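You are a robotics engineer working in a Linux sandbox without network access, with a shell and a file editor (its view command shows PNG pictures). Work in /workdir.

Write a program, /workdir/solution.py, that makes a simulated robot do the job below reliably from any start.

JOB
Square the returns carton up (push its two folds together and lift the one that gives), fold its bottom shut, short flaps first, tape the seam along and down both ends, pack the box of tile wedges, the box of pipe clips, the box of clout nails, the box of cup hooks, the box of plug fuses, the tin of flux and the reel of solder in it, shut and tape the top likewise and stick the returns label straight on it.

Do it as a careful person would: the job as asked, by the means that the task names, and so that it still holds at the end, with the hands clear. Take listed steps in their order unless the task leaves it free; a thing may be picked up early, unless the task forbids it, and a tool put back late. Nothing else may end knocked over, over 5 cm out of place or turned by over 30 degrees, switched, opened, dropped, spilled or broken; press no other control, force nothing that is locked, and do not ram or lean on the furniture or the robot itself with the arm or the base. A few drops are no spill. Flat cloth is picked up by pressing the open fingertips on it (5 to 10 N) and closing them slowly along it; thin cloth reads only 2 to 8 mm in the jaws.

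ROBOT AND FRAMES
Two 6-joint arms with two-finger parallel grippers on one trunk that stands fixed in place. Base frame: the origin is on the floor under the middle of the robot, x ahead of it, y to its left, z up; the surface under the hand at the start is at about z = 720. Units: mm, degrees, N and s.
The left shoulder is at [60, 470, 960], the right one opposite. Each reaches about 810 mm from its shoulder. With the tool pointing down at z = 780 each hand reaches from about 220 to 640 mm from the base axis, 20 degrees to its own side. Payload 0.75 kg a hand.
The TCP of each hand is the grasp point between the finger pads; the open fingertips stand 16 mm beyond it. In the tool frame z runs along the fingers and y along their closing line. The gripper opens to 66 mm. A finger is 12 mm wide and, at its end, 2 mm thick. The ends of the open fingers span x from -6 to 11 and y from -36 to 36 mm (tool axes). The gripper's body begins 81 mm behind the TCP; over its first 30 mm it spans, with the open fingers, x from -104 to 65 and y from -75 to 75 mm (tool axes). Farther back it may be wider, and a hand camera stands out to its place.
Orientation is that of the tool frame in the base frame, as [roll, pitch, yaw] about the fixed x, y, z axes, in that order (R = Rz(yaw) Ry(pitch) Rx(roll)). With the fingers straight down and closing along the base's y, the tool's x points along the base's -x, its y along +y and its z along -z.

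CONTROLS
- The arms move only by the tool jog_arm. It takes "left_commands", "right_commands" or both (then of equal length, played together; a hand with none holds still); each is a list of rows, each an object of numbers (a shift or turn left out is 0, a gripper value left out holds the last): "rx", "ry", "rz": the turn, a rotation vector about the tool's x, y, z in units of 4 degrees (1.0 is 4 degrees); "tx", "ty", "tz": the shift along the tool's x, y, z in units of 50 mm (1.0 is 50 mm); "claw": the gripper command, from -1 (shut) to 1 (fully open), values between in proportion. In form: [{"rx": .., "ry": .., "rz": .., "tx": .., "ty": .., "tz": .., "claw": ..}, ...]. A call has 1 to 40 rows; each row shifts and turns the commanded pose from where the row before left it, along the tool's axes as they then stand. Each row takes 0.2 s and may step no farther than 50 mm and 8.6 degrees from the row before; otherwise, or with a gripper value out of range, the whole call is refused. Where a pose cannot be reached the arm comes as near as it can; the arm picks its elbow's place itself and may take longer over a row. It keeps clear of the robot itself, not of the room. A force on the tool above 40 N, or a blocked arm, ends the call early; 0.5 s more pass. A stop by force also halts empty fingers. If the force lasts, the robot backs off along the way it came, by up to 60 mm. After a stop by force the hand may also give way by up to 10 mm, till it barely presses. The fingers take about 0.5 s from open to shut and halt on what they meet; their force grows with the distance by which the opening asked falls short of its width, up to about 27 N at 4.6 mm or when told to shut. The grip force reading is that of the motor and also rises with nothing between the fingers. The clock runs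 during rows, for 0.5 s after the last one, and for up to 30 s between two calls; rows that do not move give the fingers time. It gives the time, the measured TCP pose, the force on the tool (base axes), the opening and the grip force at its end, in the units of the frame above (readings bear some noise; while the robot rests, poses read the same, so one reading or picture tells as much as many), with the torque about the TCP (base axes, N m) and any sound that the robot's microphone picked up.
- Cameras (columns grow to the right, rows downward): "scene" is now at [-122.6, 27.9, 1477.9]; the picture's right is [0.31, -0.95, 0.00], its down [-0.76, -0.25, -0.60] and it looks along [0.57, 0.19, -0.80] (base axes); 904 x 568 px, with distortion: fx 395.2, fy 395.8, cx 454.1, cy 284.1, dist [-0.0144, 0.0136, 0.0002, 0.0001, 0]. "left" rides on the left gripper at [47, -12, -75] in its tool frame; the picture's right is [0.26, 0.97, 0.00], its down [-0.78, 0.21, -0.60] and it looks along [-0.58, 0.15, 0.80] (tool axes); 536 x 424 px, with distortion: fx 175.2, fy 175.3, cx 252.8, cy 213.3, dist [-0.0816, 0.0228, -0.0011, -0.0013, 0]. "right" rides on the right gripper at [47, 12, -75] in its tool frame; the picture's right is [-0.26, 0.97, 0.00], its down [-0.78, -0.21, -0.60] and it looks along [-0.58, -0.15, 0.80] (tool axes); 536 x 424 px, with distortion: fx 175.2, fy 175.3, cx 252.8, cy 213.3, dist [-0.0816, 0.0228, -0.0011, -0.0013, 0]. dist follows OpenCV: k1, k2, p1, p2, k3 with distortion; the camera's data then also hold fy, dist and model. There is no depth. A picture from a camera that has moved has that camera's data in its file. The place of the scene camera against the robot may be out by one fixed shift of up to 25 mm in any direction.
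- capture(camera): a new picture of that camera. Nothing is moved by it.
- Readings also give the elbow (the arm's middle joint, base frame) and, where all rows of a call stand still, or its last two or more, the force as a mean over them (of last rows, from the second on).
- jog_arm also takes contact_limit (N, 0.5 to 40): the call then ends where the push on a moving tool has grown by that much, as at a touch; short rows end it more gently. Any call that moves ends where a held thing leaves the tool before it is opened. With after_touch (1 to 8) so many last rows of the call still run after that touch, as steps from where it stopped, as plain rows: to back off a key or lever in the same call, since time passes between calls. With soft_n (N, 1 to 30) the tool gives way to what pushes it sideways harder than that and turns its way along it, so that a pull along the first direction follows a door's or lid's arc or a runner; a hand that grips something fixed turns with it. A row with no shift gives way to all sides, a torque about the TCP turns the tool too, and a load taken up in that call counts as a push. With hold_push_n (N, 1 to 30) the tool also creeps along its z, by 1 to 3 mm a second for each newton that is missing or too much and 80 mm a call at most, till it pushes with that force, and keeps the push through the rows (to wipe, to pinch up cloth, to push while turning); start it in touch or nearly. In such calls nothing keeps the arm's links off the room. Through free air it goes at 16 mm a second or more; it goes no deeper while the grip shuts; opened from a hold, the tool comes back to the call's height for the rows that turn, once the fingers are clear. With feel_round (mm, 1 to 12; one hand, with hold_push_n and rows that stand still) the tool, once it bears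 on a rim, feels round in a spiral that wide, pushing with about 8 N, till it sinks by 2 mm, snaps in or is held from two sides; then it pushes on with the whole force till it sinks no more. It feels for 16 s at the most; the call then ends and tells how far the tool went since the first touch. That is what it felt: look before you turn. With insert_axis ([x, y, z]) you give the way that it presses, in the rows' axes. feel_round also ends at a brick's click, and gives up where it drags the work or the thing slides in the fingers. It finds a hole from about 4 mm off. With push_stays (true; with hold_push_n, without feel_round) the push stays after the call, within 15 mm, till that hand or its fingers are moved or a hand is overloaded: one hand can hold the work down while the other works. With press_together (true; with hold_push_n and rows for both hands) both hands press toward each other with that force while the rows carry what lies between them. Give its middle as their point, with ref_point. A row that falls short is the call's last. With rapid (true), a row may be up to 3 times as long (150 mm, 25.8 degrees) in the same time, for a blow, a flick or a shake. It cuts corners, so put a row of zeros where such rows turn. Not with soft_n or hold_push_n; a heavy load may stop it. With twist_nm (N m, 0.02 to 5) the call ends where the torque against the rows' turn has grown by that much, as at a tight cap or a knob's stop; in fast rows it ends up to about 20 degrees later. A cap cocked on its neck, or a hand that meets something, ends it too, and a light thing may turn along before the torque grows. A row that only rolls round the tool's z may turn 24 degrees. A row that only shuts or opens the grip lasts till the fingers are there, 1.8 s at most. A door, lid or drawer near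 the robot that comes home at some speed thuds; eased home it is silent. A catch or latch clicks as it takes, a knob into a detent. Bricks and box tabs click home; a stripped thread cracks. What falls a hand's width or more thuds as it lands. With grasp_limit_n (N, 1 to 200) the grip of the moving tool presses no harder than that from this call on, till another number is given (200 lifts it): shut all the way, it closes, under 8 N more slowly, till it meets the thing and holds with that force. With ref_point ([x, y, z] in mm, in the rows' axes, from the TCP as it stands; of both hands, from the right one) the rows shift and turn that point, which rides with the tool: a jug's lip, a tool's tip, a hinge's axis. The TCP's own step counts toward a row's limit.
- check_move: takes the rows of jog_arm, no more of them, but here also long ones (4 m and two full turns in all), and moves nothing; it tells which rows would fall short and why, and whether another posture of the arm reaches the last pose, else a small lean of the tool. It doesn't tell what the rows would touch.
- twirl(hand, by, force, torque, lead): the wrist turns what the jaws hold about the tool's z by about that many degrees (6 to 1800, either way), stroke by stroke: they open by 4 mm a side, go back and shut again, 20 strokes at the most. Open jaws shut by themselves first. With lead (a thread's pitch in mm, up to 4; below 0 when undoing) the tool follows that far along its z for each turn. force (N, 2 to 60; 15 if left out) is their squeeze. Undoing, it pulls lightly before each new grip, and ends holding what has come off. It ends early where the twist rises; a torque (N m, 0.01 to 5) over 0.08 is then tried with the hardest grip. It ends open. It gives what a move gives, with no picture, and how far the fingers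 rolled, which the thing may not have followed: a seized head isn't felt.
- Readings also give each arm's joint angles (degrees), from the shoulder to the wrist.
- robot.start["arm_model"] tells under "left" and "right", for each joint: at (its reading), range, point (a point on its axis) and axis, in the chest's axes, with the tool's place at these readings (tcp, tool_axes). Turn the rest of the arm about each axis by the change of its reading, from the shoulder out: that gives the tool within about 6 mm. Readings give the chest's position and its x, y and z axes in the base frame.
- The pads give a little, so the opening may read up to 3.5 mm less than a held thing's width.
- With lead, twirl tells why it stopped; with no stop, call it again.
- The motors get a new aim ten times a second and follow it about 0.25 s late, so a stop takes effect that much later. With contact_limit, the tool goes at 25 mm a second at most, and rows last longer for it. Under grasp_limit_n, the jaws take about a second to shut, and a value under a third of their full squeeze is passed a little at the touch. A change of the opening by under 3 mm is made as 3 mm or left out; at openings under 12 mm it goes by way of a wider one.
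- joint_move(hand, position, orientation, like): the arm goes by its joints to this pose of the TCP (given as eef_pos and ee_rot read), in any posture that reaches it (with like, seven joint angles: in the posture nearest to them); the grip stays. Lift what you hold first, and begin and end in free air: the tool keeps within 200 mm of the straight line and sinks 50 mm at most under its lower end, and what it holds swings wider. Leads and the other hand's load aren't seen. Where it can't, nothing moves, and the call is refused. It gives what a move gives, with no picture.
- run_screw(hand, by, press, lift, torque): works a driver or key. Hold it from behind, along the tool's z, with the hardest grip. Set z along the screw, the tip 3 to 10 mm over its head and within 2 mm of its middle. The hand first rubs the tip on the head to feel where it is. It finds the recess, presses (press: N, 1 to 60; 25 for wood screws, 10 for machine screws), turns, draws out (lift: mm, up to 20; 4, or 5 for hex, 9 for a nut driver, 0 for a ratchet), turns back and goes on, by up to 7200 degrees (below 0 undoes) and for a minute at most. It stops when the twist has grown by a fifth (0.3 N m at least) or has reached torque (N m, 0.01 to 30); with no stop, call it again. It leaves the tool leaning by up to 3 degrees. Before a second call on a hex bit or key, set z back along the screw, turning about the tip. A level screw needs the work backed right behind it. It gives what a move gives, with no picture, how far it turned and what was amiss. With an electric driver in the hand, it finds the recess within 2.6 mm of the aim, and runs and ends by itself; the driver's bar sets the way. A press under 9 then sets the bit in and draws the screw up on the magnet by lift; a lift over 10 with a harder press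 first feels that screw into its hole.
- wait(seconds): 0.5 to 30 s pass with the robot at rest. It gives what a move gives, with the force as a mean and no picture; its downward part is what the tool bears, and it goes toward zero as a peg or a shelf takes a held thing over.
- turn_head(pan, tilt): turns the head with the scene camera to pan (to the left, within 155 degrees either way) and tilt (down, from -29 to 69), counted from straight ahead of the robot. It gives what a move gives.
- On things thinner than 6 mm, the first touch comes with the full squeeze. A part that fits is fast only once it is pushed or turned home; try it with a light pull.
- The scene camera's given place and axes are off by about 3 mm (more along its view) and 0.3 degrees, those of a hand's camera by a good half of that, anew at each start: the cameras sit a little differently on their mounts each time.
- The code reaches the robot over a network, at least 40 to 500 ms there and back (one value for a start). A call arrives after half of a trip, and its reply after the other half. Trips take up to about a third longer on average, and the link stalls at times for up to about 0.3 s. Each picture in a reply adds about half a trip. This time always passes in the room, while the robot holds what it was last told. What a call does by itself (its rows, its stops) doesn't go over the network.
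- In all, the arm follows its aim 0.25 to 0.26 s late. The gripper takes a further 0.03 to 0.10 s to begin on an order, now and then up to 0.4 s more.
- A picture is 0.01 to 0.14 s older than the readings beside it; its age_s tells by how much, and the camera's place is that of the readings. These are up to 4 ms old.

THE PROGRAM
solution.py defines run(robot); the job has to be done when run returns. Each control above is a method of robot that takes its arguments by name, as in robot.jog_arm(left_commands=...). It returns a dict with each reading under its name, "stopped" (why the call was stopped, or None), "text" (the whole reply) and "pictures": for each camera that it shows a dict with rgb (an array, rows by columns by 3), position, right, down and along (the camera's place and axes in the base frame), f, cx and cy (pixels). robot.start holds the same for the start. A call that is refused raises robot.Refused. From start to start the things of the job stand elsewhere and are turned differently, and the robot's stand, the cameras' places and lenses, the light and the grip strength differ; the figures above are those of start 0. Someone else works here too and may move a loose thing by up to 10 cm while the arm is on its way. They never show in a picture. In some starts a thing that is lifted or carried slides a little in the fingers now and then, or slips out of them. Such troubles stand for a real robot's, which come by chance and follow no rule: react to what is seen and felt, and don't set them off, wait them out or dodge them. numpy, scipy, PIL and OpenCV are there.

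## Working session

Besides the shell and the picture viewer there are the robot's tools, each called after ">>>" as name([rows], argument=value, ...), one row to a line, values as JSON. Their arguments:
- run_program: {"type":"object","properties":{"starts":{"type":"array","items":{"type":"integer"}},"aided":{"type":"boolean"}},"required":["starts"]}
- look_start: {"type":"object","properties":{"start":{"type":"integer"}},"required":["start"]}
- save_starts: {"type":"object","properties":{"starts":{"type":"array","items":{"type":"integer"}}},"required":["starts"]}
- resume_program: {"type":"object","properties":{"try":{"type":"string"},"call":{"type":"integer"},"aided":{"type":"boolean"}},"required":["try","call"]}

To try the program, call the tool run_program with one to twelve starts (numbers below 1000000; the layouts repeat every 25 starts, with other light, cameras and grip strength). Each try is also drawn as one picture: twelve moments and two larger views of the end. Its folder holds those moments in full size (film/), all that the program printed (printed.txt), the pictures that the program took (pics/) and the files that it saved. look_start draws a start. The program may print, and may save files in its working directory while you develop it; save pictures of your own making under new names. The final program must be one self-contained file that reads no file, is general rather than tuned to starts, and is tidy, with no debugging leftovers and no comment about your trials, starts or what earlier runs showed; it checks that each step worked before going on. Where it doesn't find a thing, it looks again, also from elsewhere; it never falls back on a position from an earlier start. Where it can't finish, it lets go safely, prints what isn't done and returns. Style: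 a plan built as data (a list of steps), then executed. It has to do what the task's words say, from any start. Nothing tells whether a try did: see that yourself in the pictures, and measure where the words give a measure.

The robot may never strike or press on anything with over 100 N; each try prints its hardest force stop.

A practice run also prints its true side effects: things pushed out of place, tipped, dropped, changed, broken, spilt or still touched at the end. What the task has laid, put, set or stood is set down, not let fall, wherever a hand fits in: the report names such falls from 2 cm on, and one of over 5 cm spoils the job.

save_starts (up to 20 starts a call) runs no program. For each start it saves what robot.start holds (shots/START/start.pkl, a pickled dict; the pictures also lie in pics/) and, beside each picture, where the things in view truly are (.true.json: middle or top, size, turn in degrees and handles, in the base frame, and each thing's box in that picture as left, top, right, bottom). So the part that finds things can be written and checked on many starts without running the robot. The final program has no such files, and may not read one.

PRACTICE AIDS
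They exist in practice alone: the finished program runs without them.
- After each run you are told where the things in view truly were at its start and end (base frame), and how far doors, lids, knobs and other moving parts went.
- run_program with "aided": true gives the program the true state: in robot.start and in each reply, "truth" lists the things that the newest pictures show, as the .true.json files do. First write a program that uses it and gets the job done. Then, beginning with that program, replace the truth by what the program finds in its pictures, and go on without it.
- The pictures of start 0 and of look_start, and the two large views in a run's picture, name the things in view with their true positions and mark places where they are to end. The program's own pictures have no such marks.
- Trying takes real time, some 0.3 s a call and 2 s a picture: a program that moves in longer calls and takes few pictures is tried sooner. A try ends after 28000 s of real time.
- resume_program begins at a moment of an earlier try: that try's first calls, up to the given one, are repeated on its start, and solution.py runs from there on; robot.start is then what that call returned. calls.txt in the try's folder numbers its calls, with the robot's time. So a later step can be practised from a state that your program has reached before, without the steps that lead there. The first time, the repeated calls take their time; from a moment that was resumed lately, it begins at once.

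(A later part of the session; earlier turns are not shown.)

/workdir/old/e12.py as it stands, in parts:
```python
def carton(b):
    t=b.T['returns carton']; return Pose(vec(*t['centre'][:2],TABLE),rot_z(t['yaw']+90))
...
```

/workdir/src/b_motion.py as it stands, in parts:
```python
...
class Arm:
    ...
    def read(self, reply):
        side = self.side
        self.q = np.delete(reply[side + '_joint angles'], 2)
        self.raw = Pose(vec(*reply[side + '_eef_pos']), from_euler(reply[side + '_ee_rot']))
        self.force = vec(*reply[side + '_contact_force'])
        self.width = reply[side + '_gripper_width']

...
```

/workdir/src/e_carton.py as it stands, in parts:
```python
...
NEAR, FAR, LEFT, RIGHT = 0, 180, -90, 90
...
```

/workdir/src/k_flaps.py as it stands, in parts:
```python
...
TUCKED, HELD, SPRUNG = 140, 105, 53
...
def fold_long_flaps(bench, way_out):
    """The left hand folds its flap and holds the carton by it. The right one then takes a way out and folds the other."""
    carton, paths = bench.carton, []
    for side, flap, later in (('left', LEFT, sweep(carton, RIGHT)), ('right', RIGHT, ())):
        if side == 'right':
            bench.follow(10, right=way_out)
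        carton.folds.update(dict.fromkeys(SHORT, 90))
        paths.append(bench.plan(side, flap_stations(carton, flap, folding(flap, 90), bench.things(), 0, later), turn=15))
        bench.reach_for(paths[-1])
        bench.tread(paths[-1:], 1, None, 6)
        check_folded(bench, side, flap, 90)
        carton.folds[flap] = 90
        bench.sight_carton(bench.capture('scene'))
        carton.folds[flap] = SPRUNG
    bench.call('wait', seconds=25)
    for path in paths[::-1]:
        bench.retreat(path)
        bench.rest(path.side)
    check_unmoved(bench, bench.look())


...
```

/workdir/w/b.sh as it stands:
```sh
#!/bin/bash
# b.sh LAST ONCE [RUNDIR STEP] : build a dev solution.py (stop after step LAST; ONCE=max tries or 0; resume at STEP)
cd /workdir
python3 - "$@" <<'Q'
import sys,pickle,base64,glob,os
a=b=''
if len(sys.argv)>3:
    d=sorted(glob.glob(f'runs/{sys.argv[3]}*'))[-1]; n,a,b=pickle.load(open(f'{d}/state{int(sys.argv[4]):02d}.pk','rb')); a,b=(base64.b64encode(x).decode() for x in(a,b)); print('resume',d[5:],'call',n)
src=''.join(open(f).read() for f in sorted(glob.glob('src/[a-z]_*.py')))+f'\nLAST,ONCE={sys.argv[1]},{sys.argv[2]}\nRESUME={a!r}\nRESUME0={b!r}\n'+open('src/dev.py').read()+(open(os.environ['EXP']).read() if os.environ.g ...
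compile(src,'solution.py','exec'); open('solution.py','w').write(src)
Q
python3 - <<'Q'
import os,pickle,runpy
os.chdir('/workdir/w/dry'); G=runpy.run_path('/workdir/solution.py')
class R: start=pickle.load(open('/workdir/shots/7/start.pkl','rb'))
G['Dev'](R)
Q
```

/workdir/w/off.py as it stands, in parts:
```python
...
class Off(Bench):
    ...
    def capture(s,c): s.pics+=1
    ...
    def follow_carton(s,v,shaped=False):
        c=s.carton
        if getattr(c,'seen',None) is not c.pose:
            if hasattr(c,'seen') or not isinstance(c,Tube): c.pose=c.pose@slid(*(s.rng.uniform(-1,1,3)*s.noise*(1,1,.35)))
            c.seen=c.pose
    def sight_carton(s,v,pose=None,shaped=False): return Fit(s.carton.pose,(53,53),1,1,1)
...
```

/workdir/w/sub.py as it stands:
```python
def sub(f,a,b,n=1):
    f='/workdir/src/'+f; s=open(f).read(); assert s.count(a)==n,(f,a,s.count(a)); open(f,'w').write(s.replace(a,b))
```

View /workdir/w/m.jpg

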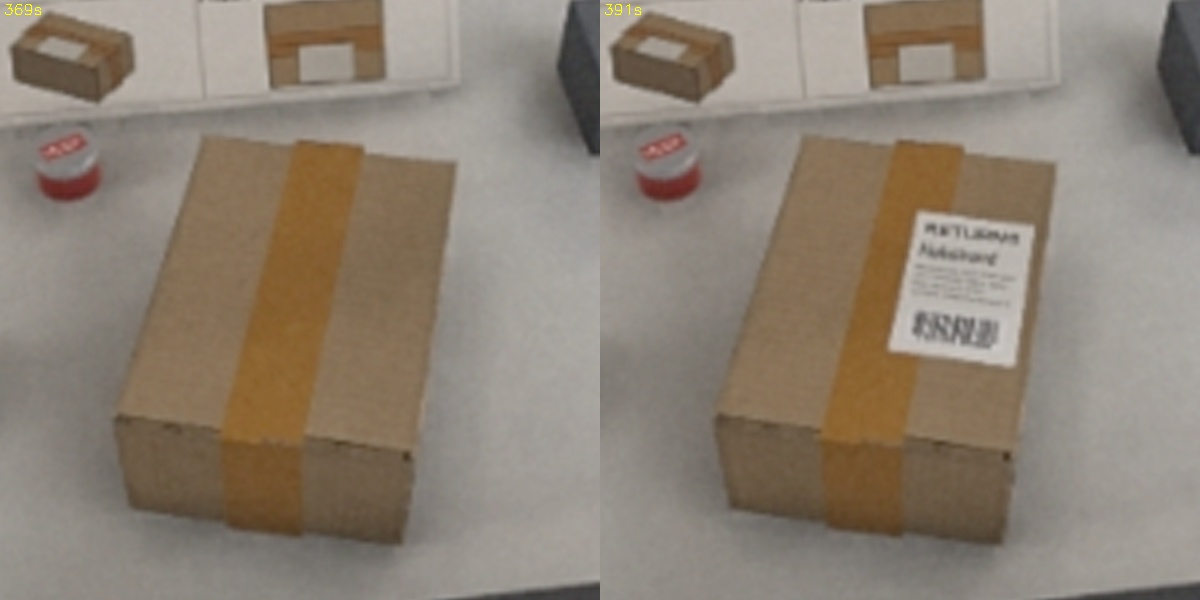

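View /workdir/runs/080_start7/film.png

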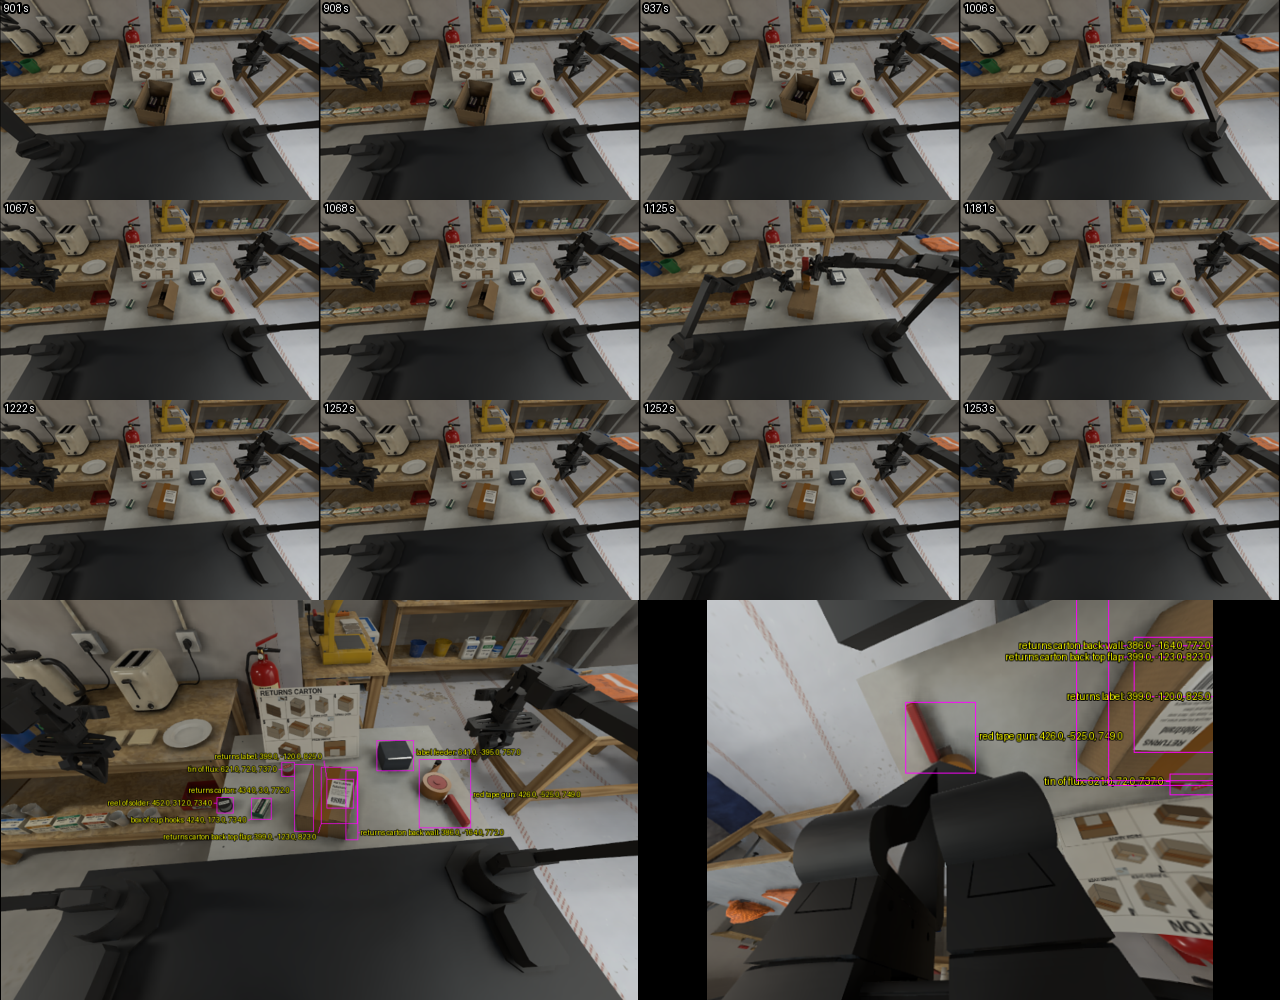

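```bash
cd /workdir; for d in runs/053_*; do echo $d $(ls -l --time-style=full-iso $d/*.pkl | awk '{print $7}' | sort | sed -n '1p;$p' | cut -c1-8); done; ls -l --time-style=full-iso runs/075*/state*.pk | awk '{print $7,$9}' | cut -c1-8,20-; cat src/j_tube.py
```

```text
runs/053_start12 02:09:31 02:12:32
runs/053_start16 02:09:30 02:12:31
runs/053_start18 02:09:12 02:11:59
runs/053_start19 02:09:12 02:11:54
runs/053_start21 02:09:31 02:12:36
runs/053_start23 02:09:13 02:12:20
runs/053_start3 02:09:13 02:12:25
runs/053_start30 02:09:29 02:12:22
05:09:00runs/075_start7/state06.pk
05:10:38runs/075_start7/state07.pk
05:11:11runs/075_start7/state08.pk
05:11:39runs/075_start7/state09.pk
05:12:01runs/075_start7/state10.pk
05:12:21runs/075_start7/state11.pk
05:12:49runs/075_start7/state12.pk
05:13:11runs/075_start7/state13.pk
05:13:30runs/075_start7/state14.pk
05:13:47runs/075_start7/state15.pk
05:14:02runs/075_start7/state16.pk


# ---------------------------------------------------------------- squaring the carton and standing it up

VEE, SQUEEZE, OVERBENT = 20, 22, 133
PINCH = tips_at((-107, 0, 87), frame(rot_y(3.4) @ X, x=-Y))
UNDER_SLAB = block(WORLD, (-300, -700, TABLE), (175, 700, 830))


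def stop_station(pose, blocks, angle, force=0, gap=0, up=0):
    """The shut left fingertips as a stop at the left fold, and later low on the wall that rises from it."""
    c, s = cos_sin(angle)
    rise, tilt = np.interp(angle, (30, 65, 92), (-3, 6, 28)), np.interp(angle, (60, 92), (26, 45))
    point = vec(0, 122, 1) if angle <= 30 else vec(0, 122 - max(rise, 0) * c + 4 * s, 4 + rise * s)
    pitches, rolls = family((-10, 0, 10, 20), (0, 180)).T
    R = np.array([pose.R @ rot_x(-tilt) @ rot_y(-pitch) @ DOWN @ rot_z(roll) for pitch, roll in zip(pitches, rolls)])
    push = pose.R @ vec(0, -force, -3 * (angle < 30 and force > 0))
    return Station(tips_at(pose @ (point + (0, gap, up)), R), SHUT, push, blocks, (), np.abs(pitches) / 30)


def vee_station(pose, blocks, angle, force=0, down=0, gap=0, up=0):
    """The open right jaws on the right fold: one finger behind it, the other's tip on top."""
    c, s = cos_sin(angle)
    top = 11 + 170 * s
    lap = min(OPEN * cos_sin(VEE)[1], top - 1)
    y = -120 - 170 * c - 3.5 * s + lap * min(c / s, math.tan(math.radians(VEE + 5))) * min(1, angle / 9) ** 2
    pitches = np.arange(-10, 31, 5)
    R = np.array([pose.R @ rot_x(VEE) @ rot_y(-pitch) @ DOWN for pitch in pitches])
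    return Station(tips_at(pose @ (0, y - gap, top - lap + up) + OPEN / 2 * R[..., 1], R), OPEN,
                   pose.R @ vec(0, force, -down), blocks, (), np.abs(pitches - min(angle, 90) / 6) / 25)


def squaring_paths(bench, tube, blocks):
    """Both hands push the folds together and the right one lifts its fold. It then goes on alone, well past square."""
    stop, vee = partial(stop_station, tube.pose, blocks), partial(vee_station, tube.pose, blocks)
    start = min(tube.angle, 92) if tube.angle > 8 else 2
    pairs = [(stop(start, 0, gap, up), vee(start, 0, 0, gap, up))
             for gap, up in ((10, 60), (9, 12), (9, 4), (0, 2))]
    if start == 2:
        pairs += [(stop(2, force), vee(2, force, up=2)) for force in (SQUEEZE / 3, 2 * SQUEEZE / 3, SQUEEZE)]
        pairs += [(stop(2, SQUEEZE), vee(angle, SQUEEZE, up=up)) for angle, up in ((4, 7), (8, 10))]
    for angle in [a for a in (12, 15, 20, 25, 30, 40, 50, 60, 70, 80, 86) if a > start] + [92]:
        force = max(4, 3 / cos_sin(angle)[1])
        pairs.append((stop(angle, force * (angle < 85)), vee(angle, force, np.interp(angle, (10, 50, 80, 92), (1, 2, 3, 8)))))
    pairs += [(stop(92, 0, gap, up), pairs[-1][1]) for gap, up in ((25, 30), (70, 90), (120, 150))]
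    left, right = map(list, zip(*pairs))
    right += [vee(angle, 2, 7) for angle in (100, 110, 120, 127, OVERBENT)]
    right += [vee(angle, 1, 4) for angle in (127, 120, 110, 100, 90)]
    right += [vee(90, 0, 0, gap, up) for gap, up in ((0, 5), (40, 25), (80, 60))]
    return bench.plan_both(left, right, turn=11)


def feel_table(bench, path):
    """Lowers a hand till it sinks no more, and corrects the arm's height and its path by where that is."""
    arm = bench.arms[path.side]
    for _ in range(6):
        height = arm.pose.p[2]
        bench.move(**{path.side: arm.goal.shifted(-2.5 * Z)})
        if arm.pose.p[2] > height - 0.7 and arm.pose.p[2] > arm.goal.p[2] + 2:
            break
    half = arm.width / 2 + 2
    error = np.clip((arm.pose @ family((-6, 11), (-half, half), (TIP,)))[:, 2].min() - TABLE, -6, 6)
    arm.base[2] -= error
    path.knots[:] = moved(path.side, path.knots, error * Z)


def square(bench):
    bench.review()
    left, right = paths = with_room(bench, lambda blocks: squaring_paths(bench, bench.carton, blocks))
    bench.reach_for(*paths)
    bench.tread(paths, 1, 3, 8)
    for path in paths if bench.carton.angle <= 8 else ():
        feel_table(bench, path)
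    bench.tread(paths, 2, 9, 4)
    bench.tread(paths, 9, len(left.knots), 10, 3)
    bench.tread([right], len(left.knots), -8, 10)
    bench.call('wait', seconds=10)
    bench.tread([right], -8, None, 10)
    bench.carton.angle = 92


def check_square(bench):
    tube, view = bench.carton, bench.look()
    tube.angle = max((2, 35, 65, 92), key=lambda angle: fit(tube_parts, [view], tube.pose, (angle,), size=130).weight)
    bench.follow_carton(view)
    if abs(tube.angle - 90) > 7:
        raise Trouble('the carton is not square')


def standing_path(bench, tube, blocks):
    """The right hand pinches the top wall's near flap, turns that end up and sets the carton on its site.

    Returns that path and the room that the carton takes on it."""
    shear = -85 * cos_sin(tube.angle)[0]
    pinch, site = PINCH.shifted(shear * Y), work_sites(bench)[0]
    start, turn = tube.pose @ (0, shear, 0), wrap(yaw_of(site) - 270 - yaw_of(tube.pose))
    ways = family((340, 370, 400), (-200, -160, -120), (0.3, 0.45, 0.6))
    ways[:, 0] += site.p[0] - 380

    def hanging(f, lift):
        pitch = np.interp(f, (0, 0.55), (11.6, 90))
        c, s = cos_sin(pitch)
        return stack([Pose(vec(*(np.interp(f, (0, 0.55, 1), at) for at in zip(start, (x, y), site.p)),
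                               TABLE + HALF_TUBE * s + 88 * c + lift),
                           tube.pose.R @ rot_z(np.interp(f, (first, 1), (0, turn))) @ rot_y(pitch)) for x, y, first in ways])

    cartons = [hanging(f, np.interp(f, (0, 0.1, 0.45, 0.6), (3, 10, 15, 28))) for f in np.linspace(0, 1, 15)]
    outline = family(np.linspace(-1, 1, 8), np.linspace(-1, 1, 8), (-1, 1)) * (HALF_TUBE, HALF_LENGTH, 88)
    swept = np.array([c.p[:, None] + outline @ c.R.swapaxes(1, 2) for c in cartons[1:]]).swapaxes(0, 1).reshape(len(ways), -1, 3)
    gap = gap_to_blocks(Balls(swept, np.full(swept.shape[1], 4.0)), [*blocks, SLAB])
    cost = np.where(gap > 0, 2 * np.maximum(0, 1 - gap / 20), np.inf)
    lying = Pose(np.tile(start + 88 * Z, (len(ways), 1)), np.tile(tube.pose.R, (len(ways), 1, 1)))
    reach = [lying @ tips_at(pinch @ (TIP * Z) + d, rot_y(11.6) @ pinch.R) for d in ((-62, 0, 40), (-58, 0, 8), (0, 0, -2))]
    stations = [Station(poses, OPEN, NO_PUSH, blocks, (), cost) for poses in reach]
    stations += [Station(poses @ pinch, SHUT, NO_PUSH, blocks) for poses in cartons + [hanging(1, 12)]]
    stations += [Station(hanging(1, 0) @ pinch, SHUT, -2 * Z, blocks), Station(hanging(1, 70) @ pinch, 30, NO_PUSH, blocks)]
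    path = bench.plan('right', stations)
    low = swept[path.picks[0]][swept[path.picks[0], :, 2] < TABLE + 50]
    return path, Balls(low * (1, 1, 0) + (TABLE + 18) * Z, np.full(len(low), 22.0))


def stand(bench):
    bench.review()
    make_room(bench, standing_path(bench, bench.carton, bench.fixtures())[1])
    path, _ = standing_path(bench, bench.carton, bench.things())
    bench.reach_for(path)
    bench.tread([path], 1, 3, 10)
    bench.grip(right=SHUT)
    bench.tread([path], 3, -3, 14, 4)
    bench.tread([path], -3, -1, 6)
    bench.grip(right=30)
    bench.carton = Carton(work_sites(bench)[0], BOTTOM_UP)
    bench.tread([path], -1, None, 15)


def opening_room(bench, pose, spare):
    """The room that the carton and the hands need to square it at a pose and stand it up; None if that cannot be done."""
    fixtures, hulls = bench.fixtures(), [Tube(pose, angle).hull() for angle in (2, OVERBENT)]
    room = joined(*(ground(hull, 4 + spare) for hull in hulls))
    if gap_to_blocks(room, fixtures + [UNDER_SLAB]) < 0:
        return None
    try:
        paths = squaring_paths(bench, Tube(pose, 2), fixtures)
        if min(path.room for path in paths) < spare / 2:
            return None
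        path, swept = standing_path(bench, Tube(pose, 92), fixtures)
    except OutOfReach:
        return None
    if max(p.cost for p in (*paths, path)) > 2.2 - spare / 20:
        return None
    flat, leaning = ground(hulls[0], 10), ground(block(pose, (-HALF_TUBE, 0, 0), (HALF_TUBE, 160, 0)), 10)
    return joined(flat, leaning, swept, room_of(bench, *paths, path))


def opening_place(bench):
    """The nearest pose at which the flat carton can be opened, and the room that it takes on its way and there."""
    now = bench.carton.pose
    room = opening_room(bench, now, 0)
    if room:
        return now, room
    yaw = yaw_of(now)
    moves = family(range(-60, 121, 15), range(-90, 121, 15), (0, -yaw / 2, -yaw))
    for x, y, turn in sorted(moves, key=lambda move: norm(move * (1, 1, 2))):
        pose = Pose(now.p + (x, y, 0), rot_z(yaw + turn))
        lane = joined(*(ground(Tube(now.toward(pose, f), 2).hull(), 4) for f in (0.35, 0.7)))
        room = gap_to_blocks(lane, bench.fixtures()) > 0 and opening_room(bench, pose, 12)
        if room:
            return pose, joined(room, lane)
    raise Trouble('there is no room to open the carton')


def clear_table(bench):
    """Moves the wares away that lie where the carton is to be worked on, or that no hand could take from beside it."""
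    bottom, packing, _ = work_sites(bench)
    bodies = [ground(Carton(bottom.toward(packing, f), UPRIGHT).body(), 25) for f in (0, 0.5, 1)]
    gun = [ground(box, 45) for box in bench.gun.blocks()]
    bench.reserved = joined(*bodies, *gun)
    blocks = bench.fixtures() + [block(packing, (-134, -99, 0), (134, 99, UPRIGHT + FLAP))]

    def can_take(ware, blocks):
        return any(bench.rate(side, table_stations(ware, ware.pose, blocks)).min() < 3 for side in SIDES)

    def shut_in(ware):
        return not can_take(ware, blocks) and can_take(ware, bench.fixtures())

    make_room(bench, joined(opening_place(bench)[1], *bodies), shut_in)


def check_cleared(bench):
    bench.review()
    if any(lies_in(ground(Carton(site, UPRIGHT).body(), 5), ware) for site in work_sites(bench)[:2] for ware in bench.loose()):
        raise Trouble('a ware still lies where the carton is to stand')


def lay_out(bench):
    """Draws the flat carton, with both hands pressed on it, to where it can be opened."""
    bench.review()
    pose, room = opening_place(bench)
    now = bench.carton.pose
    if pose is now:
        return
    make_room(bench, room)
    now = bench.carton.pose
    leans = family(range(-20, 31, 10), range(-30, 31, 10), (0, 90, 180, 270))
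    R = np.array([rot_y(-pitch) @ rot_x(tilt) @ DOWN @ rot_z(roll) for pitch, tilt, roll in leans])

    def stations(spot, blocks):
        pull = 3 * unit(pose @ spot - now @ spot)
        way = [(0, 50, NO_PUSH), (0, 12, NO_PUSH), (0, 2, -6 * Z), *((f, 2, pull - 6 * Z) for f in (0.1, 0.4, 0.7, 1)),
               (1, 12, NO_PUSH), (1, 50, NO_PUSH)]
        return [Station(tips_at(now.toward(pose, f) @ spot + up * Z, R), SHUT, push, blocks, (),
                        np.abs(leans[:, :2]).sum(1) / 60) for f, up, push in way]

    paths = with_room(bench, lambda blocks: bench.plan_both(stations(vec(-10, 70, 8), blocks), stations(vec(-10, -210, 11), blocks)))
    bench.reach_for(*paths)
    bench.tread(paths, 1, None, 7)
    bench.carton.pose = pose


def check_laid_out(bench):
    bench.review()
    if not opening_room(bench, bench.carton.pose, 0):
        raise Trouble('the flat carton does not lie where it can be opened')
```

```bash
cd /workdir; cat > /tmp/e.py <<'E'
exec(open('/workdir/w/sub.py').read())
sub('k_flaps.py','''        carton.folds[flap] = 90
        bench.sight_carton(bench.capture('scene'))
        carton.folds[flap] = SPRUNG
''','''        if side == 'left':
            carton.folds[LEFT] = 90
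            bench.follow_carton(bench.capture('scene'))
        carton.folds[flap] = SPRUNG
''')
E
python3 /tmp/e.py; cat > w/sum.py <<'E'
# sum.py RUN : one summary per start
import sys,glob,re
for d in sorted(glob.glob('/workdir/runs/%03d_*'%int(sys.argv[1])),key=lambda d:int(d.split('start')[1])):
    try: L=open(d+'/log.txt').read().split('\n')
    except Exception: print(d,'no log'); continue
    out=[]; step=''
    for l in L:
        if l.startswith('== '): step=l.split()[1]; last=l
        elif l.startswith('!!') and 'done' != l[3:]: out.append(f'[{step}] '+l[3:].split(': ',1)[-1][:75])
        elif l.startswith('Traceback') or re.match(r'\w*Error',l): out.append(l[:150])
    print(d.split('start')[1],last[3:].split()[0],*last.split()[-3:],*out,sep=' | ' if out else ' ')
E
cat w/lg.sh; w/b.sh 20 0; export OMP_NUM_THREADS=1 OPENBLAS_NUM_THREADS=1; (nice python3 w/off.py "range(25)" > w/off.txt 2>&1 &)
```

```text
#!/bin/bash
R=$(ls -dt /workdir/runs/* | head -1); [ -n "$1" ] && R=$(ls -d /workdir/runs/$(printf %03d $1)_* | tail -1)
sed -E 's/ (bbf|btf|fbf|ftf|lbf|ltf|rbf|rtf)=-?[01]\b//g; s/ w0//g; s/ r[01] / /g; s/ t0//; s/  +/ /g' $R/log.txt | cut -c1-${W:-200}; tail -3 $R/printed.txt | cut -c1-300
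```

>>> run_program(starts=[1,2,5,6,8,9], aided=true)

```text
start 1: the program ran to its end; ended at 519 s after 178 calls; force stops 0; side effects: returns solder on the floor; picture: runs/081_start1/film.png
truly, at the start (base frame, mm): returns carton middle [350.0, -133.0, 722.0], turned -90.0 degrees; box of tile wedges middle [618.0, 193.0, 738.0], turned 79.0 degrees; returns carton inside top [305.0, -133.0, 808.0], turned -90.0 degrees; box of pipe clips middle [267.0, 169.0, 737.0], turned 97.0 degrees; box of clout nails middle [582.0, -34.0, 736.0], turned 42.0 degrees; box of cup hooks middle [373.0, 196.0, 734.0], turned 40.0 degrees; box of plug fuses middle [477.0, 251.0, 731.0], turned -128.0 degrees; tin of flux middle [318.0, 57.0, 737.0], turned 131.0 degrees; reel of solder middle [390.0, 280.0, 734.0], turned -3.0 degrees; returns label middle [676.0, -369.0, 795.0], turned -117.0 degrees; returns carton left wall middle [349.0, -98.0, 729.0], turned to 2.0 degrees (shut 90.0, open 0.0); returns carton left bottom flap middle [260.0, -98.0, 729.0], turned to 0.0 degrees (shut 90.0, open 0.0); returns carton front bottom flap middle [256.0, -133.0, 722.0], turned to 0.0 degrees (shut 90.0, open 0.0); returns carton left top flap middle [439.0, -97.0, 729.0], turned to 0.0 degrees (shut 90.0, open 0.0); returns carton back wall middle [351.0, -303.0, 732.0], turned to 178.0 degrees (shut 90.0, open 0.0); returns carton front top flap middle [443.0, -132.0, 722.0], turned to 0.0 degrees (shut 90.0, open 0.0)
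truly, at the end (base frame, mm): returns carton middle [353.0, 176.0, 722.0], turned -90.0 degrees; box of tile wedges middle [618.0, 193.0, 738.0], turned 79.0 degrees; returns carton inside top [308.0, 176.0, 808.0], turned -90.0 degrees; box of pipe clips middle [273.0, 326.0, 737.0], turned 171.0 degrees; box of clout nails middle [559.0, -299.0, 736.0], turned 18.0 degrees; box of cup hooks middle [388.0, 321.0, 734.0], turned 0.0 degrees; box of plug fuses middle [481.0, 333.0, 731.0], turned -127.0 degrees; tin of flux middle [527.0, 186.0, 737.0], turned 151.0 degrees; reel of solder middle [393.0, 411.0, 14.0], turned 11.0 degrees; returns label middle [676.0, -369.0, 795.0], turned -117.0 degrees; red tape gun middle [412.0, -496.0, 749.0], turned 23.0 degrees; returns carton left wall middle [353.0, 212.0, 738.0], turned to 8.6 degrees (shut 90.0, open 0.0); returns carton left bottom flap middle [263.0, 212.0, 738.0], turned to 0.1 degrees (shut 90.0, open 0.0); returns carton left top flap middle [443.0, 212.0, 738.0], turned to 0.1 degrees (shut 90.0, open 0.0); returns carton front bottom flap middle [259.0, 176.0, 722.0], turned to 0.0 degrees (shut 90.0, open 0.0)
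truly, parts that move: returns carton left wall turns from 90 (shut) to 0 (open) degrees: 2 at the start, 2 to 65.9 on the way, 8.6 at the end; returns carton left bottom flap turns from 90 (shut) to 0 (open) degrees: 0 at the start, 0 to 0.1 on the way, 0.1 at the end; returns carton front bottom flap turns from 90 (shut) to 0 (open) degrees: 0 at the start, 0 to 0 on the way, 0 at the end; returns carton left top flap turns from 90 (shut) to 0 (open) degrees: 0 at the start, 0 to 0.1 on the way, 0.1 at the end; returns carton back wall turns from 90 (shut) to 0 (open) degrees: 178 at the start, 114.1 to 178 on the way, 171.4 at the end; returns carton front top flap turns from 90 (shut) to 0 (open) degrees: 0 at the start, 0 to 0.8 on the way, 0.5 at the end; returns carton back bottom flap turns from 90 (shut) to 0 (open) degrees: 0 at the start, 0 to 0.5 on the way, 0.5 at the end; returns carton back top flap turns from 90 (shut) to 0 (open) degrees: 0 at the start, 0 to 0.5 on the way, 0.5 at the end
square the carton up: stopped in row 17 (right hand): the arm was blocked (hand on something outside); the commanded pose is now the measured one
square the carton up: stopped in row 18 (right hand): the arm was blocked (hand on something outside); the commanded pose is now the measured one
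square the carton up: the carton is not square
square the carton up: the carton is not square
FAILED at 3

start 2: the program ran to its end; ended at 1087 s after 395 calls; force stops 3, the hardest at 54 N; side effects: none; picture: runs/081_start2/film.png
truly, at the start (base frame, mm): returns carton middle [398.0, 5.0, 722.0], turned -114.0 degrees; box of tile wedges middle [542.0, 326.0, 738.0], turned 3.0 degrees; returns carton inside top [357.0, 23.0, 808.0], turned -114.0 degrees; box of pipe clips middle [308.0, 270.0, 737.0], turned 152.0 degrees; box of clout nails middle [574.0, 236.0, 736.0], turned -168.0 degrees; box of cup hooks middle [286.0, 371.0, 734.0], turned -157.0 degrees; box of plug fuses middle [406.0, 217.0, 731.0], turned -111.0 degrees; tin of flux middle [550.0, 415.0, 737.0], turned -80.0 degrees; reel of solder middle [417.0, 332.0, 734.0], turned 102.0 degrees; returns label middle [713.0, -268.0, 795.0], turned -61.0 degrees; returns carton back wall middle [330.0, -150.0, 732.0], turned to 178.0 degrees (shut 90.0, open 0.0); returns carton left wall middle [412.0, 38.0, 729.0], turned to 2.0 degrees (shut 90.0, open 0.0); returns carton front bottom flap middle [312.0, 43.0, 722.0], turned to 0.0 degrees (shut 90.0, open 0.0); returns carton left bottom flap middle [329.0, 73.0, 729.0], turned to 0.0 degrees (shut 90.0, open 0.0); returns carton back bottom flap middle [244.0, -113.0, 732.0], turned to 0.0 degrees (shut 90.0, open 0.0); returns carton front top flap middle [484.0, -32.0, 722.0], turned to 0.0 degrees (shut 90.0, open 0.0)
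truly, at the end (base frame, mm): returns carton middle [369.0, 65.0, 772.0], turned -20.0 degrees; box of tile wedges middle [378.0, -75.0, 745.0], turned -18.0 degrees; returns carton inside top [339.0, -17.0, 728.0], turned -20.0 degrees; box of pipe clips middle [400.0, 226.0, 737.0], turned 144.0 degrees; box of clout nails middle [574.0, 236.0, 736.0], turned -168.0 degrees; box of cup hooks middle [286.0, 371.0, 734.0], turned -157.0 degrees; box of plug fuses middle [453.0, 406.0, 731.0], turned -9.0 degrees; tin of flux middle [550.0, 415.0, 737.0], turned -80.0 degrees; reel of solder middle [417.0, 332.0, 734.0], turned 102.0 degrees; returns label middle [713.0, -268.0, 795.0], turned -61.0 degrees; red tape gun middle [410.0, -429.0, 749.0], turned 7.0 degrees; returns carton back top flap middle [307.0, -97.0, 866.0], turned to 0.0 degrees (shut 90.0, open 0.0); returns carton front top flap middle [368.0, 64.0, 866.0], turned to 1.0 degrees (shut 90.0, open 0.0)
truly, parts that move: returns carton back wall turns from 90 (shut) to 0 (open) degrees: 178 at the start, 45 to 178 on the way, 88.8 at the end; returns carton left wall turns from 90 (shut) to 0 (open) degrees: 2 at the start, 2 to 135 on the way, 91.2 at the end; returns carton front bottom flap turns from 90 (shut) to 0 (open) degrees: 0 at the start, -1.4 to 90.4 on the way, 90.2 at the end; returns carton left bottom flap turns from 90 (shut) to 0 (open) degrees: 0 at the start, 0 to 154.9 on the way, 90.5 at the end; returns carton back bottom flap turns from 90 (shut) to 0 (open) degrees: 0 at the start, -6.7 to 90.4 on the way, 90 at the end; returns carton front top flap turns from 90 (shut) to 0 (open) degrees: 0 at the start, 0 to 1 on the way, 1 at the end; returns carton back top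 flap turns from 90 (shut) to 0 (open) degrees: 0 at the start, -0.2 to 1.6 on the way, 0 at the end; returns carton left top flap turns from 90 (shut) to 0 (open) degrees: 0 at the start, 0 to 0.1 on the way, 0.1 at the end
tape the bottom: stopped in row 8 (right hand): the held thing left the tool; the commanded pose is now the measured one
tape the bottom: the tape has not caught on the carton
tape the bottom: the tape does not cover the seam
pack the box of pipe clips: the left hand cannot reach [300. 272. 792.]
pack the box of pipe clips: stopped in row 5 (left hand): the held thing left the tool; the commanded pose is now the measured one
pack the box of pipe clips: the box of pipe clips is nowhere to be seen
pack the box of pipe clips: the box of pipe clips is nowhere to be seen
pack the box of pipe clips: the box of pipe clips is nowhere to be seen
FAILED at 9

start 5: the program ran to its end; ended at 903 s after 277 calls; force stops 0; side effects: none; picture: runs/081_start5/film.png
truly, at the start (base frame, mm): returns carton middle [400.0, -37.0, 722.0], turned -97.0 degrees; box of tile wedges middle [615.0, 43.0, 738.0], turned -129.0 degrees; returns carton inside top [356.0, -32.0, 808.0], turned -97.0 degrees; box of pipe clips middle [320.0, 167.0, 737.0], turned -139.0 degrees; box of clout nails middle [586.0, 309.0, 736.0], turned 122.0 degrees; box of cup hooks middle [317.0, 308.0, 734.0], turned -72.0 degrees; box of plug fuses middle [472.0, 145.0, 731.0], turned 38.0 degrees; tin of flux middle [469.0, 293.0, 737.0], turned 11.0 degrees; reel of solder middle [569.0, 188.0, 734.0], turned 49.0 degrees; returns label middle [695.0, -368.0, 795.0], turned -98.0 degrees; returns carton back bottom flap middle [286.0, -194.0, 732.0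], turned to 0.0 degrees (shut 90.0, open 0.0); returns carton back wall middle [379.0, -206.0, 732.0], turned to 178.0 degrees (shut 90.0, open 0.0); returns carton front bottom flap middle [307.0, -26.0, 722.0], turned to 0.0 degrees (shut 90.0, open 0.0); returns carton left bottom flap middle [315.0, 9.0, 729.0], turned to 0.0 degrees (shut 90.0, open 0.0); returns carton left wall middle [404.0, -3.0, 729.0], turned to 2.0 degrees (shut 90.0, open 0.0); returns carton back top flap middle [472.0, -218.0, 732.0], turned to 0.0 degrees (shut 90.0, open 0.0)
truly, at the end (base frame, mm): returns carton middle [385.0, 63.0, 772.0], turned -22.0 degrees; box of tile wedges middle [615.0, 43.0, 738.0], turned -129.0 degrees; returns carton inside top [353.0, -17.0, 728.0], turned -22.0 degrees; box of pipe clips middle [359.0, 243.0, 737.0], turned 137.0 degrees; box of clout nails middle [586.0, 309.0, 736.0], turned 122.0 degrees; box of cup hooks middle [316.0, 311.0, 734.0], turned -69.0 degrees; box of plug fuses middle [291.0, 220.0, 731.0], turned -34.0 degrees; tin of flux middle [469.0, 293.0, 737.0], turned 11.0 degrees; reel of solder middle [569.0, 188.0, 734.0], turned 49.0 degrees; returns label middle [695.0, -368.0, 795.0], turned -98.0 degrees; red tape gun middle [465.0, -495.0, 749.0], turned 7.0 degrees; returns carton back top flap middle [323.0, -99.0, 866.0], turned to -0.0 degrees (shut 90.0, open 0.0)
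truly, parts that move: returns carton back bottom flap turns from 90 (shut) to 0 (open) degrees: 0 at the start, -2.6 to 90.4 on the way, 90.1 at the end; returns carton back wall turns from 90 (shut) to 0 (open) degrees: 178 at the start, 45 to 178 on the way, 90.8 at the end; returns carton front bottom flap turns from 90 (shut) to 0 (open) degrees: 0 at the start, -0.5 to 90.4 on the way, 90.3 at the end; returns carton left bottom flap turns from 90 (shut) to 0 (open) degrees: 0 at the start, -4.2 to 154.2 on the way, 90.2 at the end; returns carton left wall turns from 90 (shut) to 0 (open) degrees: 2 at the start, 2 to 135 on the way, 89.2 at the end; returns carton back top flap turns from 90 (shut) to 0 (open) degrees: 0 at the start, -1.3 to 1.6 on the way, -0 at the end; returns carton left top flap turns from 90 (shut) to 0 (open) degrees: 0 at the start, -5.5 to 0 on the way, -0.9 at the end; returns carton front top flap turns from 90 (shut) to 0 (open) degrees: 0 at the start, -0.5 to 6.1 on the way, 1 at the end
square the carton up: stopped in row 35 (left hand): the arm was blocked (hand on something outside); the commanded pose is now the measured one
square the carton up: stopped in row 35 (left hand): the arm was blocked (hand on something outside); the commanded pose is now the measured one
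tape the bottom: the tape does not cover the seam
pack the box of tile wedges: the box of tile wedges is not where it was
pack the box of tile wedges: no hand can bring the box of tile wedges into the carton
pack the box of tile wedges: no hand can bring the box of tile wedges into the carton
pack the box of tile wedges: no hand can bring the box of tile wedges into the carton
pack the box of tile wedges: no hand can bring the box of tile wedges into the carton
FAILED at 8

start 6: the program ran to its end; ended at 922 s after 288 calls; force stops 0; side effects: none; picture: runs/081_start6/film.png
truly, at the start (base frame, mm): returns carton middle [345.0, -14.0, 722.0], turned -77.0 degrees; box of tile wedges middle [584.0, 88.0, 738.0], turned -154.0 degrees; returns carton inside top [302.0, -23.0, 808.0], turned -77.0 degrees; box of pipe clips middle [259.0, 320.0, 737.0], turned 113.0 degrees; box of clout nails middle [599.0, 366.0, 736.0], turned -23.0 degrees; box of cup hooks middle [328.0, 235.0, 734.0], turned 177.0 degrees; box of plug fuses middle [609.0, 182.0, 731.0], turned -41.0 degrees; tin of flux middle [491.0, 168.0, 737.0], turned -167.0 degrees; reel of solder middle [365.0, 347.0, 734.0], turned -87.0 degrees; returns label middle [640.0, -264.0, 795.0], turned -83.0 degrees; returns carton back wall middle [383.0, -179.0, 732.0], turned to 178.0 degrees (shut 90.0, open 0.0); returns carton left wall middle [337.0, 21.0, 729.0], turned to 2.0 degrees (shut 90.0, open 0.0); returns carton front bottom flap middle [254.0, -34.0, 722.0], turned to 0.0 degrees (shut 90.0, open 0.0); returns carton back bottom flap middle [291.0, -200.0, 732.0], turned to 0.0 degrees (shut 90.0, open 0.0); returns carton left bottom flap middle [250.0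, 1.0, 729.0], turned to 0.0 degrees (shut 90.0, open 0.0); returns carton front top flap middle [437.0, 7.0, 722.0], turned to 0.0 degrees (shut 90.0, open 0.0)
truly, at the end (base frame, mm): returns carton middle [398.0, -5.0, 856.0], turned 165.0 degrees; box of tile wedges middle [584.0, 88.0, 738.0], turned -154.0 degrees; returns carton inside top [375.0, -88.0, 901.0], turned 165.0 degrees; box of pipe clips middle [259.0, 320.0, 737.0], turned 113.0 degrees; box of clout nails middle [599.0, 366.0, 736.0], turned -23.0 degrees; box of cup hooks middle [328.0, 235.0, 734.0], turned 177.0 degrees; box of plug fuses middle [609.0, 182.0, 731.0], turned -41.0 degrees; tin of flux middle [469.0, 372.0, 737.0], turned -149.0 degrees; reel of solder middle [365.0, 347.0, 734.0], turned -87.0 degrees; returns label middle [640.0, -264.0, 795.0], turned -83.0 degrees; red tape gun middle [419.0, -423.0, 749.0], turned 8.0 degrees; returns carton back wall middle [351.0, -172.0, 856.0], turned to 90.7 degrees (shut 90.0, open 0.0); returns carton back bottom flap middle [362.0, -130.0, 907.0], turned to 90.1 degrees (shut 90.0, open 0.0); returns carton back top flap middle [351.0, -171.0, 763.0], turned to 0.5 degrees (shut 90.0, open 0.0); returns carton right bottom flap middle [298.0, -68.0, 902.0], turned to 91.4 degrees (shut 90.0, open 0.0)
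truly, parts that move: returns carton back wall turns from 90 (shut) to 0 (open) degrees: 178 at the start, 45 to 178 on the way, 90.7 at the end; returns carton left wall turns from 90 (shut) to 0 (open) degrees: 2 at the start, 2 to 135 on the way, 89.3 at the end; returns carton front bottom flap turns from 90 (shut) to 0 (open) degrees: 0 at the start, -1.3 to 90.4 on the way, 90.4 at the end; returns carton back bottom flap turns from 90 (shut) to 0 (open) degrees: 0 at the start, -3.6 to 90.4 on the way, 90.1 at the end; returns carton left bottom flap turns from 90 (shut) to 0 (open) degrees: 0 at the start, 0 to 151.5 on the way, 92.2 at the end; returns carton front top flap turns from 90 (shut) to 0 (open) degrees: 0 at the start, 0 to 1.6 on the way, 1 at the end; returns carton left top flap turns from 90 (shut) to 0 (open) degrees: 0 at the start, 0 to 0 on the way, -0 at the end; returns carton back top flap turns from 90 (shut) to 0 (open) degrees: 0 at the start, -0.3 to 1.8 on the way, 0.5 at the end
stand it bottom up: the box of cup hooks is nowhere to be seen
tape the bottom: the tape does not cover the seam
tape the bottom: the tape does not cover the seam
tape the bottom: the tape does not cover the seam
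tape the bottom: the tape does not cover the seam
FAILED at 6

start 8: the program ran to its end; ended at 641 s after 239 calls; force stops 0; side effects: none; picture: runs/081_start8/film.png
truly, at the start (base frame, mm): returns carton middle [372.0, -98.0, 722.0], turned -91.0 degrees; box of tile wedges middle [443.0, 284.0, 738.0], turned -164.0 degrees; returns carton inside top [328.0, -97.0, 808.0], turned -91.0 degrees; box of pipe clips middle [435.0, 168.0, 737.0], turned -147.0 degrees; box of clout nails middle [336.0, 195.0, 736.0], turned -84.0 degrees; box of cup hooks middle [266.0, 287.0, 734.0], turned 89.0 degrees; box of plug fuses middle [567.0, -187.0, 731.0], turned 175.0 degrees; tin of flux middle [539.0, 73.0, 737.0], turned 153.0 degrees; reel of solder middle [558.0, -84.0, 734.0], turned -64.0 degrees; returns label middle [670.0, -415.0, 795.0], turned -82.0 degrees; returns carton back wall middle [370.0, -267.0, 732.0], turned to 178.0 degrees (shut 90.0, open 0.0); returns carton back bottom flap middle [276.0, -266.0, 732.0], turned to 0.0 degrees (shut 90.0, open 0.0); returns carton back top flap middle [463.0, -269.0, 732.0], turned to 0.0 degrees (shut 90.0, open 0.0); returns carton left wall middle [373.0, -62.0, 729.0], turned to 2.0 degrees (shut 90.0, open 0.0); returns carton front bottom flap middle [278.0, -96.0, 722.0], turned to 0.0 degrees (shut 90.0, open 0.0); returns carton front top flap middle [466.0, -99.0, 722.0], turned to 0.0 degrees (shut 90.0, open 0.0)
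truly, at the end (base frame, mm): returns carton middle [365.0, 19.0, 722.0], turned -88.0 degrees; box of tile wedges middle [443.0, 284.0, 738.0], turned -164.0 degrees; box of pipe clips middle [441.0, 206.0, 737.0], turned -178.0 degrees; box of clout nails middle [313.0, 212.0, 736.0], turned -89.0 degrees; box of cup hooks middle [266.0, 287.0, 734.0], turned 89.0 degrees; box of plug fuses middle [620.0, -574.0, 731.0], turned 169.0 degrees; tin of flux middle [554.0, 288.0, 737.0], turned 175.0 degrees; reel of solder middle [584.0, -286.0, 734.0], turned -70.0 degrees; returns label middle [670.0, -415.0, 795.0], turned -82.0 degrees; red tape gun middle [392.0, -515.0, 749.0], turned -10.0 degrees; returns carton left wall middle [361.0, 146.0, 808.0], turned to 93.2 degrees (shut 90.0, open 0.0); returns carton left bottom flap middle [271.0, 142.0, 808.0], turned to 0.8 degrees (shut 90.0, open 0.0); returns carton left top flap middle [451.0, 149.0, 808.0], turned to -0.0 degrees (shut 90.0, open 0.0); returns carton right bottom flap middle [279.0, -101.0, 808.0], turned to -0.0 degrees (shut 90.0, open 0.0)
truly, parts that move: returns carton back wall turns from 90 (shut) to 0 (open) degrees: 178 at the start, 45 to 178 on the way, 86.8 at the end; returns carton back bottom flap turns from 90 (shut) to 0 (open) degrees: 0 at the start, 0 to 0.1 on the way, 0.1 at the end; returns carton back top flap turns from 90 (shut) to 0 (open) degrees: 0 at the start, 0 to 0.1 on the way, 0.1 at the end; returns carton left wall turns from 90 (shut) to 0 (open) degrees: 2 at the start, 2 to 135 on the way, 93.2 at the end; returns carton front bottom flap turns from 90 (shut) to 0 (open) degrees: 0 at the start, 0 to 0.4 on the way, 0.2 at the end; returns carton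 front top flap turns from 90 (shut) to 0 (open) degrees: 0 at the start, 0 to 1.2 on the way, 1.2 at the end; returns carton left bottom flap turns from 90 (shut) to 0 (open) degrees: 0 at the start, 0 to 0.8 on the way, 0.8 at the end; returns carton left top flap turns from 90 (shut) to 0 (open) degrees: 0 at the start, 0 to 0 on the way, -0 at the end
square the carton up: stopped in row 33 (left hand): the arm was blocked (hand on something outside); the commanded pose is now the measured one
square the carton up: stopped in row 34 (left hand): the arm was blocked (hand on something outside); the commanded pose is now the measured one
square the carton up: stopped in row 35 (left hand): the arm was blocked (hand on something outside); the commanded pose is now the measured one
stand it bottom up: the box of cup hooks is nowhere to be seen
stand it bottom up: a ware cannot be moved out of the way
stand it bottom up: a ware cannot be moved out of the way
FAILED at 4

start 9: the program ran to its end; ended at 1137 s after 353 calls; force stops 0; side effects: none; picture: runs/081_start9/film.png
truly, at the start (base frame, mm): returns carton middle [361.0, -6.0, 722.0], turned -98.0 degrees; box of tile wedges middle [408.0, 237.0, 738.0], turned -137.0 degrees; returns carton inside top [317.0, 0.0, 808.0], turned -98.0 degrees; box of pipe clips middle [299.0, 252.0, 737.0], turned -57.0 degrees; box of clout nails middle [656.0, 333.0, 736.0], turned -6.0 degrees; box of cup hooks middle [319.0, 357.0, 734.0], turned -81.0 degrees; box of plug fuses middle [549.0, 282.0, 731.0], turned 19.0 degrees; tin of flux middle [631.0, 163.0, 737.0], turned -97.0 degrees; reel of solder middle [519.0, 387.0, 734.0], turned 105.0 degrees; returns label middle [714.0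, -248.0, 795.0], turned -80.0 degrees; returns carton left wall middle [366.0, 29.0, 729.0], turned to 2.0 degrees (shut 90.0, open 0.0); returns carton left bottom flap middle [277.0, 41.0, 729.0], turned to 0.0 degrees (shut 90.0, open 0.0); returns carton front bottom flap middle [268.0, 7.0, 722.0], turned to 0.0 degrees (shut 90.0, open 0.0); returns carton left top flap middle [455.0, 17.0, 729.0], turned to 0.0 degrees (shut 90.0, open 0.0); returns carton front top flap middle [454.0, -19.0, 722.0], turned to 0.0 degrees (shut 90.0, open 0.0); returns carton back wall middle [338.0, -174.0, 732.0], turned to 178.0 degrees (shut 90.0, open 0.0)
truly, at the end (base frame, mm): returns carton middle [442.0, 23.0, 772.0], turned -28.0 degrees; reel of solder middle [419.0, -23.0, 771.0], turned 89.0 degrees; returns label middle [384.0, -95.0, 825.0], turned -118.0 degrees; red tape gun middle [462.0, -423.0, 749.0], turned 0.0 degrees; returns carton back wall middle [364.0, -132.0, 772.0], turned to 91.0 degrees (shut 90.0, open 0.0); returns carton back top flap middle [384.0, -94.0, 823.0], turned to 90.0 degrees (shut 90.0, open 0.0)
truly, parts that move: returns carton left wall turns from 90 (shut) to 0 (open) degrees: 2 at the start, 2 to 135 on the way, 89 at the end; returns carton left bottom flap turns from 90 (shut) to 0 (open) degrees: 0 at the start, 0 to 151 on the way, 89.7 at the end; returns carton front bottom flap turns from 90 (shut) to 0 (open) degrees: 0 at the start, 0 to 90.3 on the way, 90.2 at the end; returns carton left top flap turns from 90 (shut) to 0 (open) degrees: 0 at the start, 0 to 146.7 on the way, 90 at the end; returns carton front top flap turns from 90 (shut) to 0 (open) degrees: 0 at the start, -0.2 to 90.3 on the way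, 90.2 at the end; returns carton back wall turns from 90 (shut) to 0 (open) degrees: 178 at the start, 45 to 178 on the way, 91 at the end; returns carton back top flap turns from 90 (shut) to 0 (open) degrees: 0 at the start, -0.4 to 90.3 on the way, 90 at the end; returns carton back bottom flap turns from 90 (shut) to 0 (open) degrees: 0 at the start, -5.2 to 90.3 on the way, 90 at the end
fold the top shut: the right hand finds no room at [ 348. -103.  885.]
done
```

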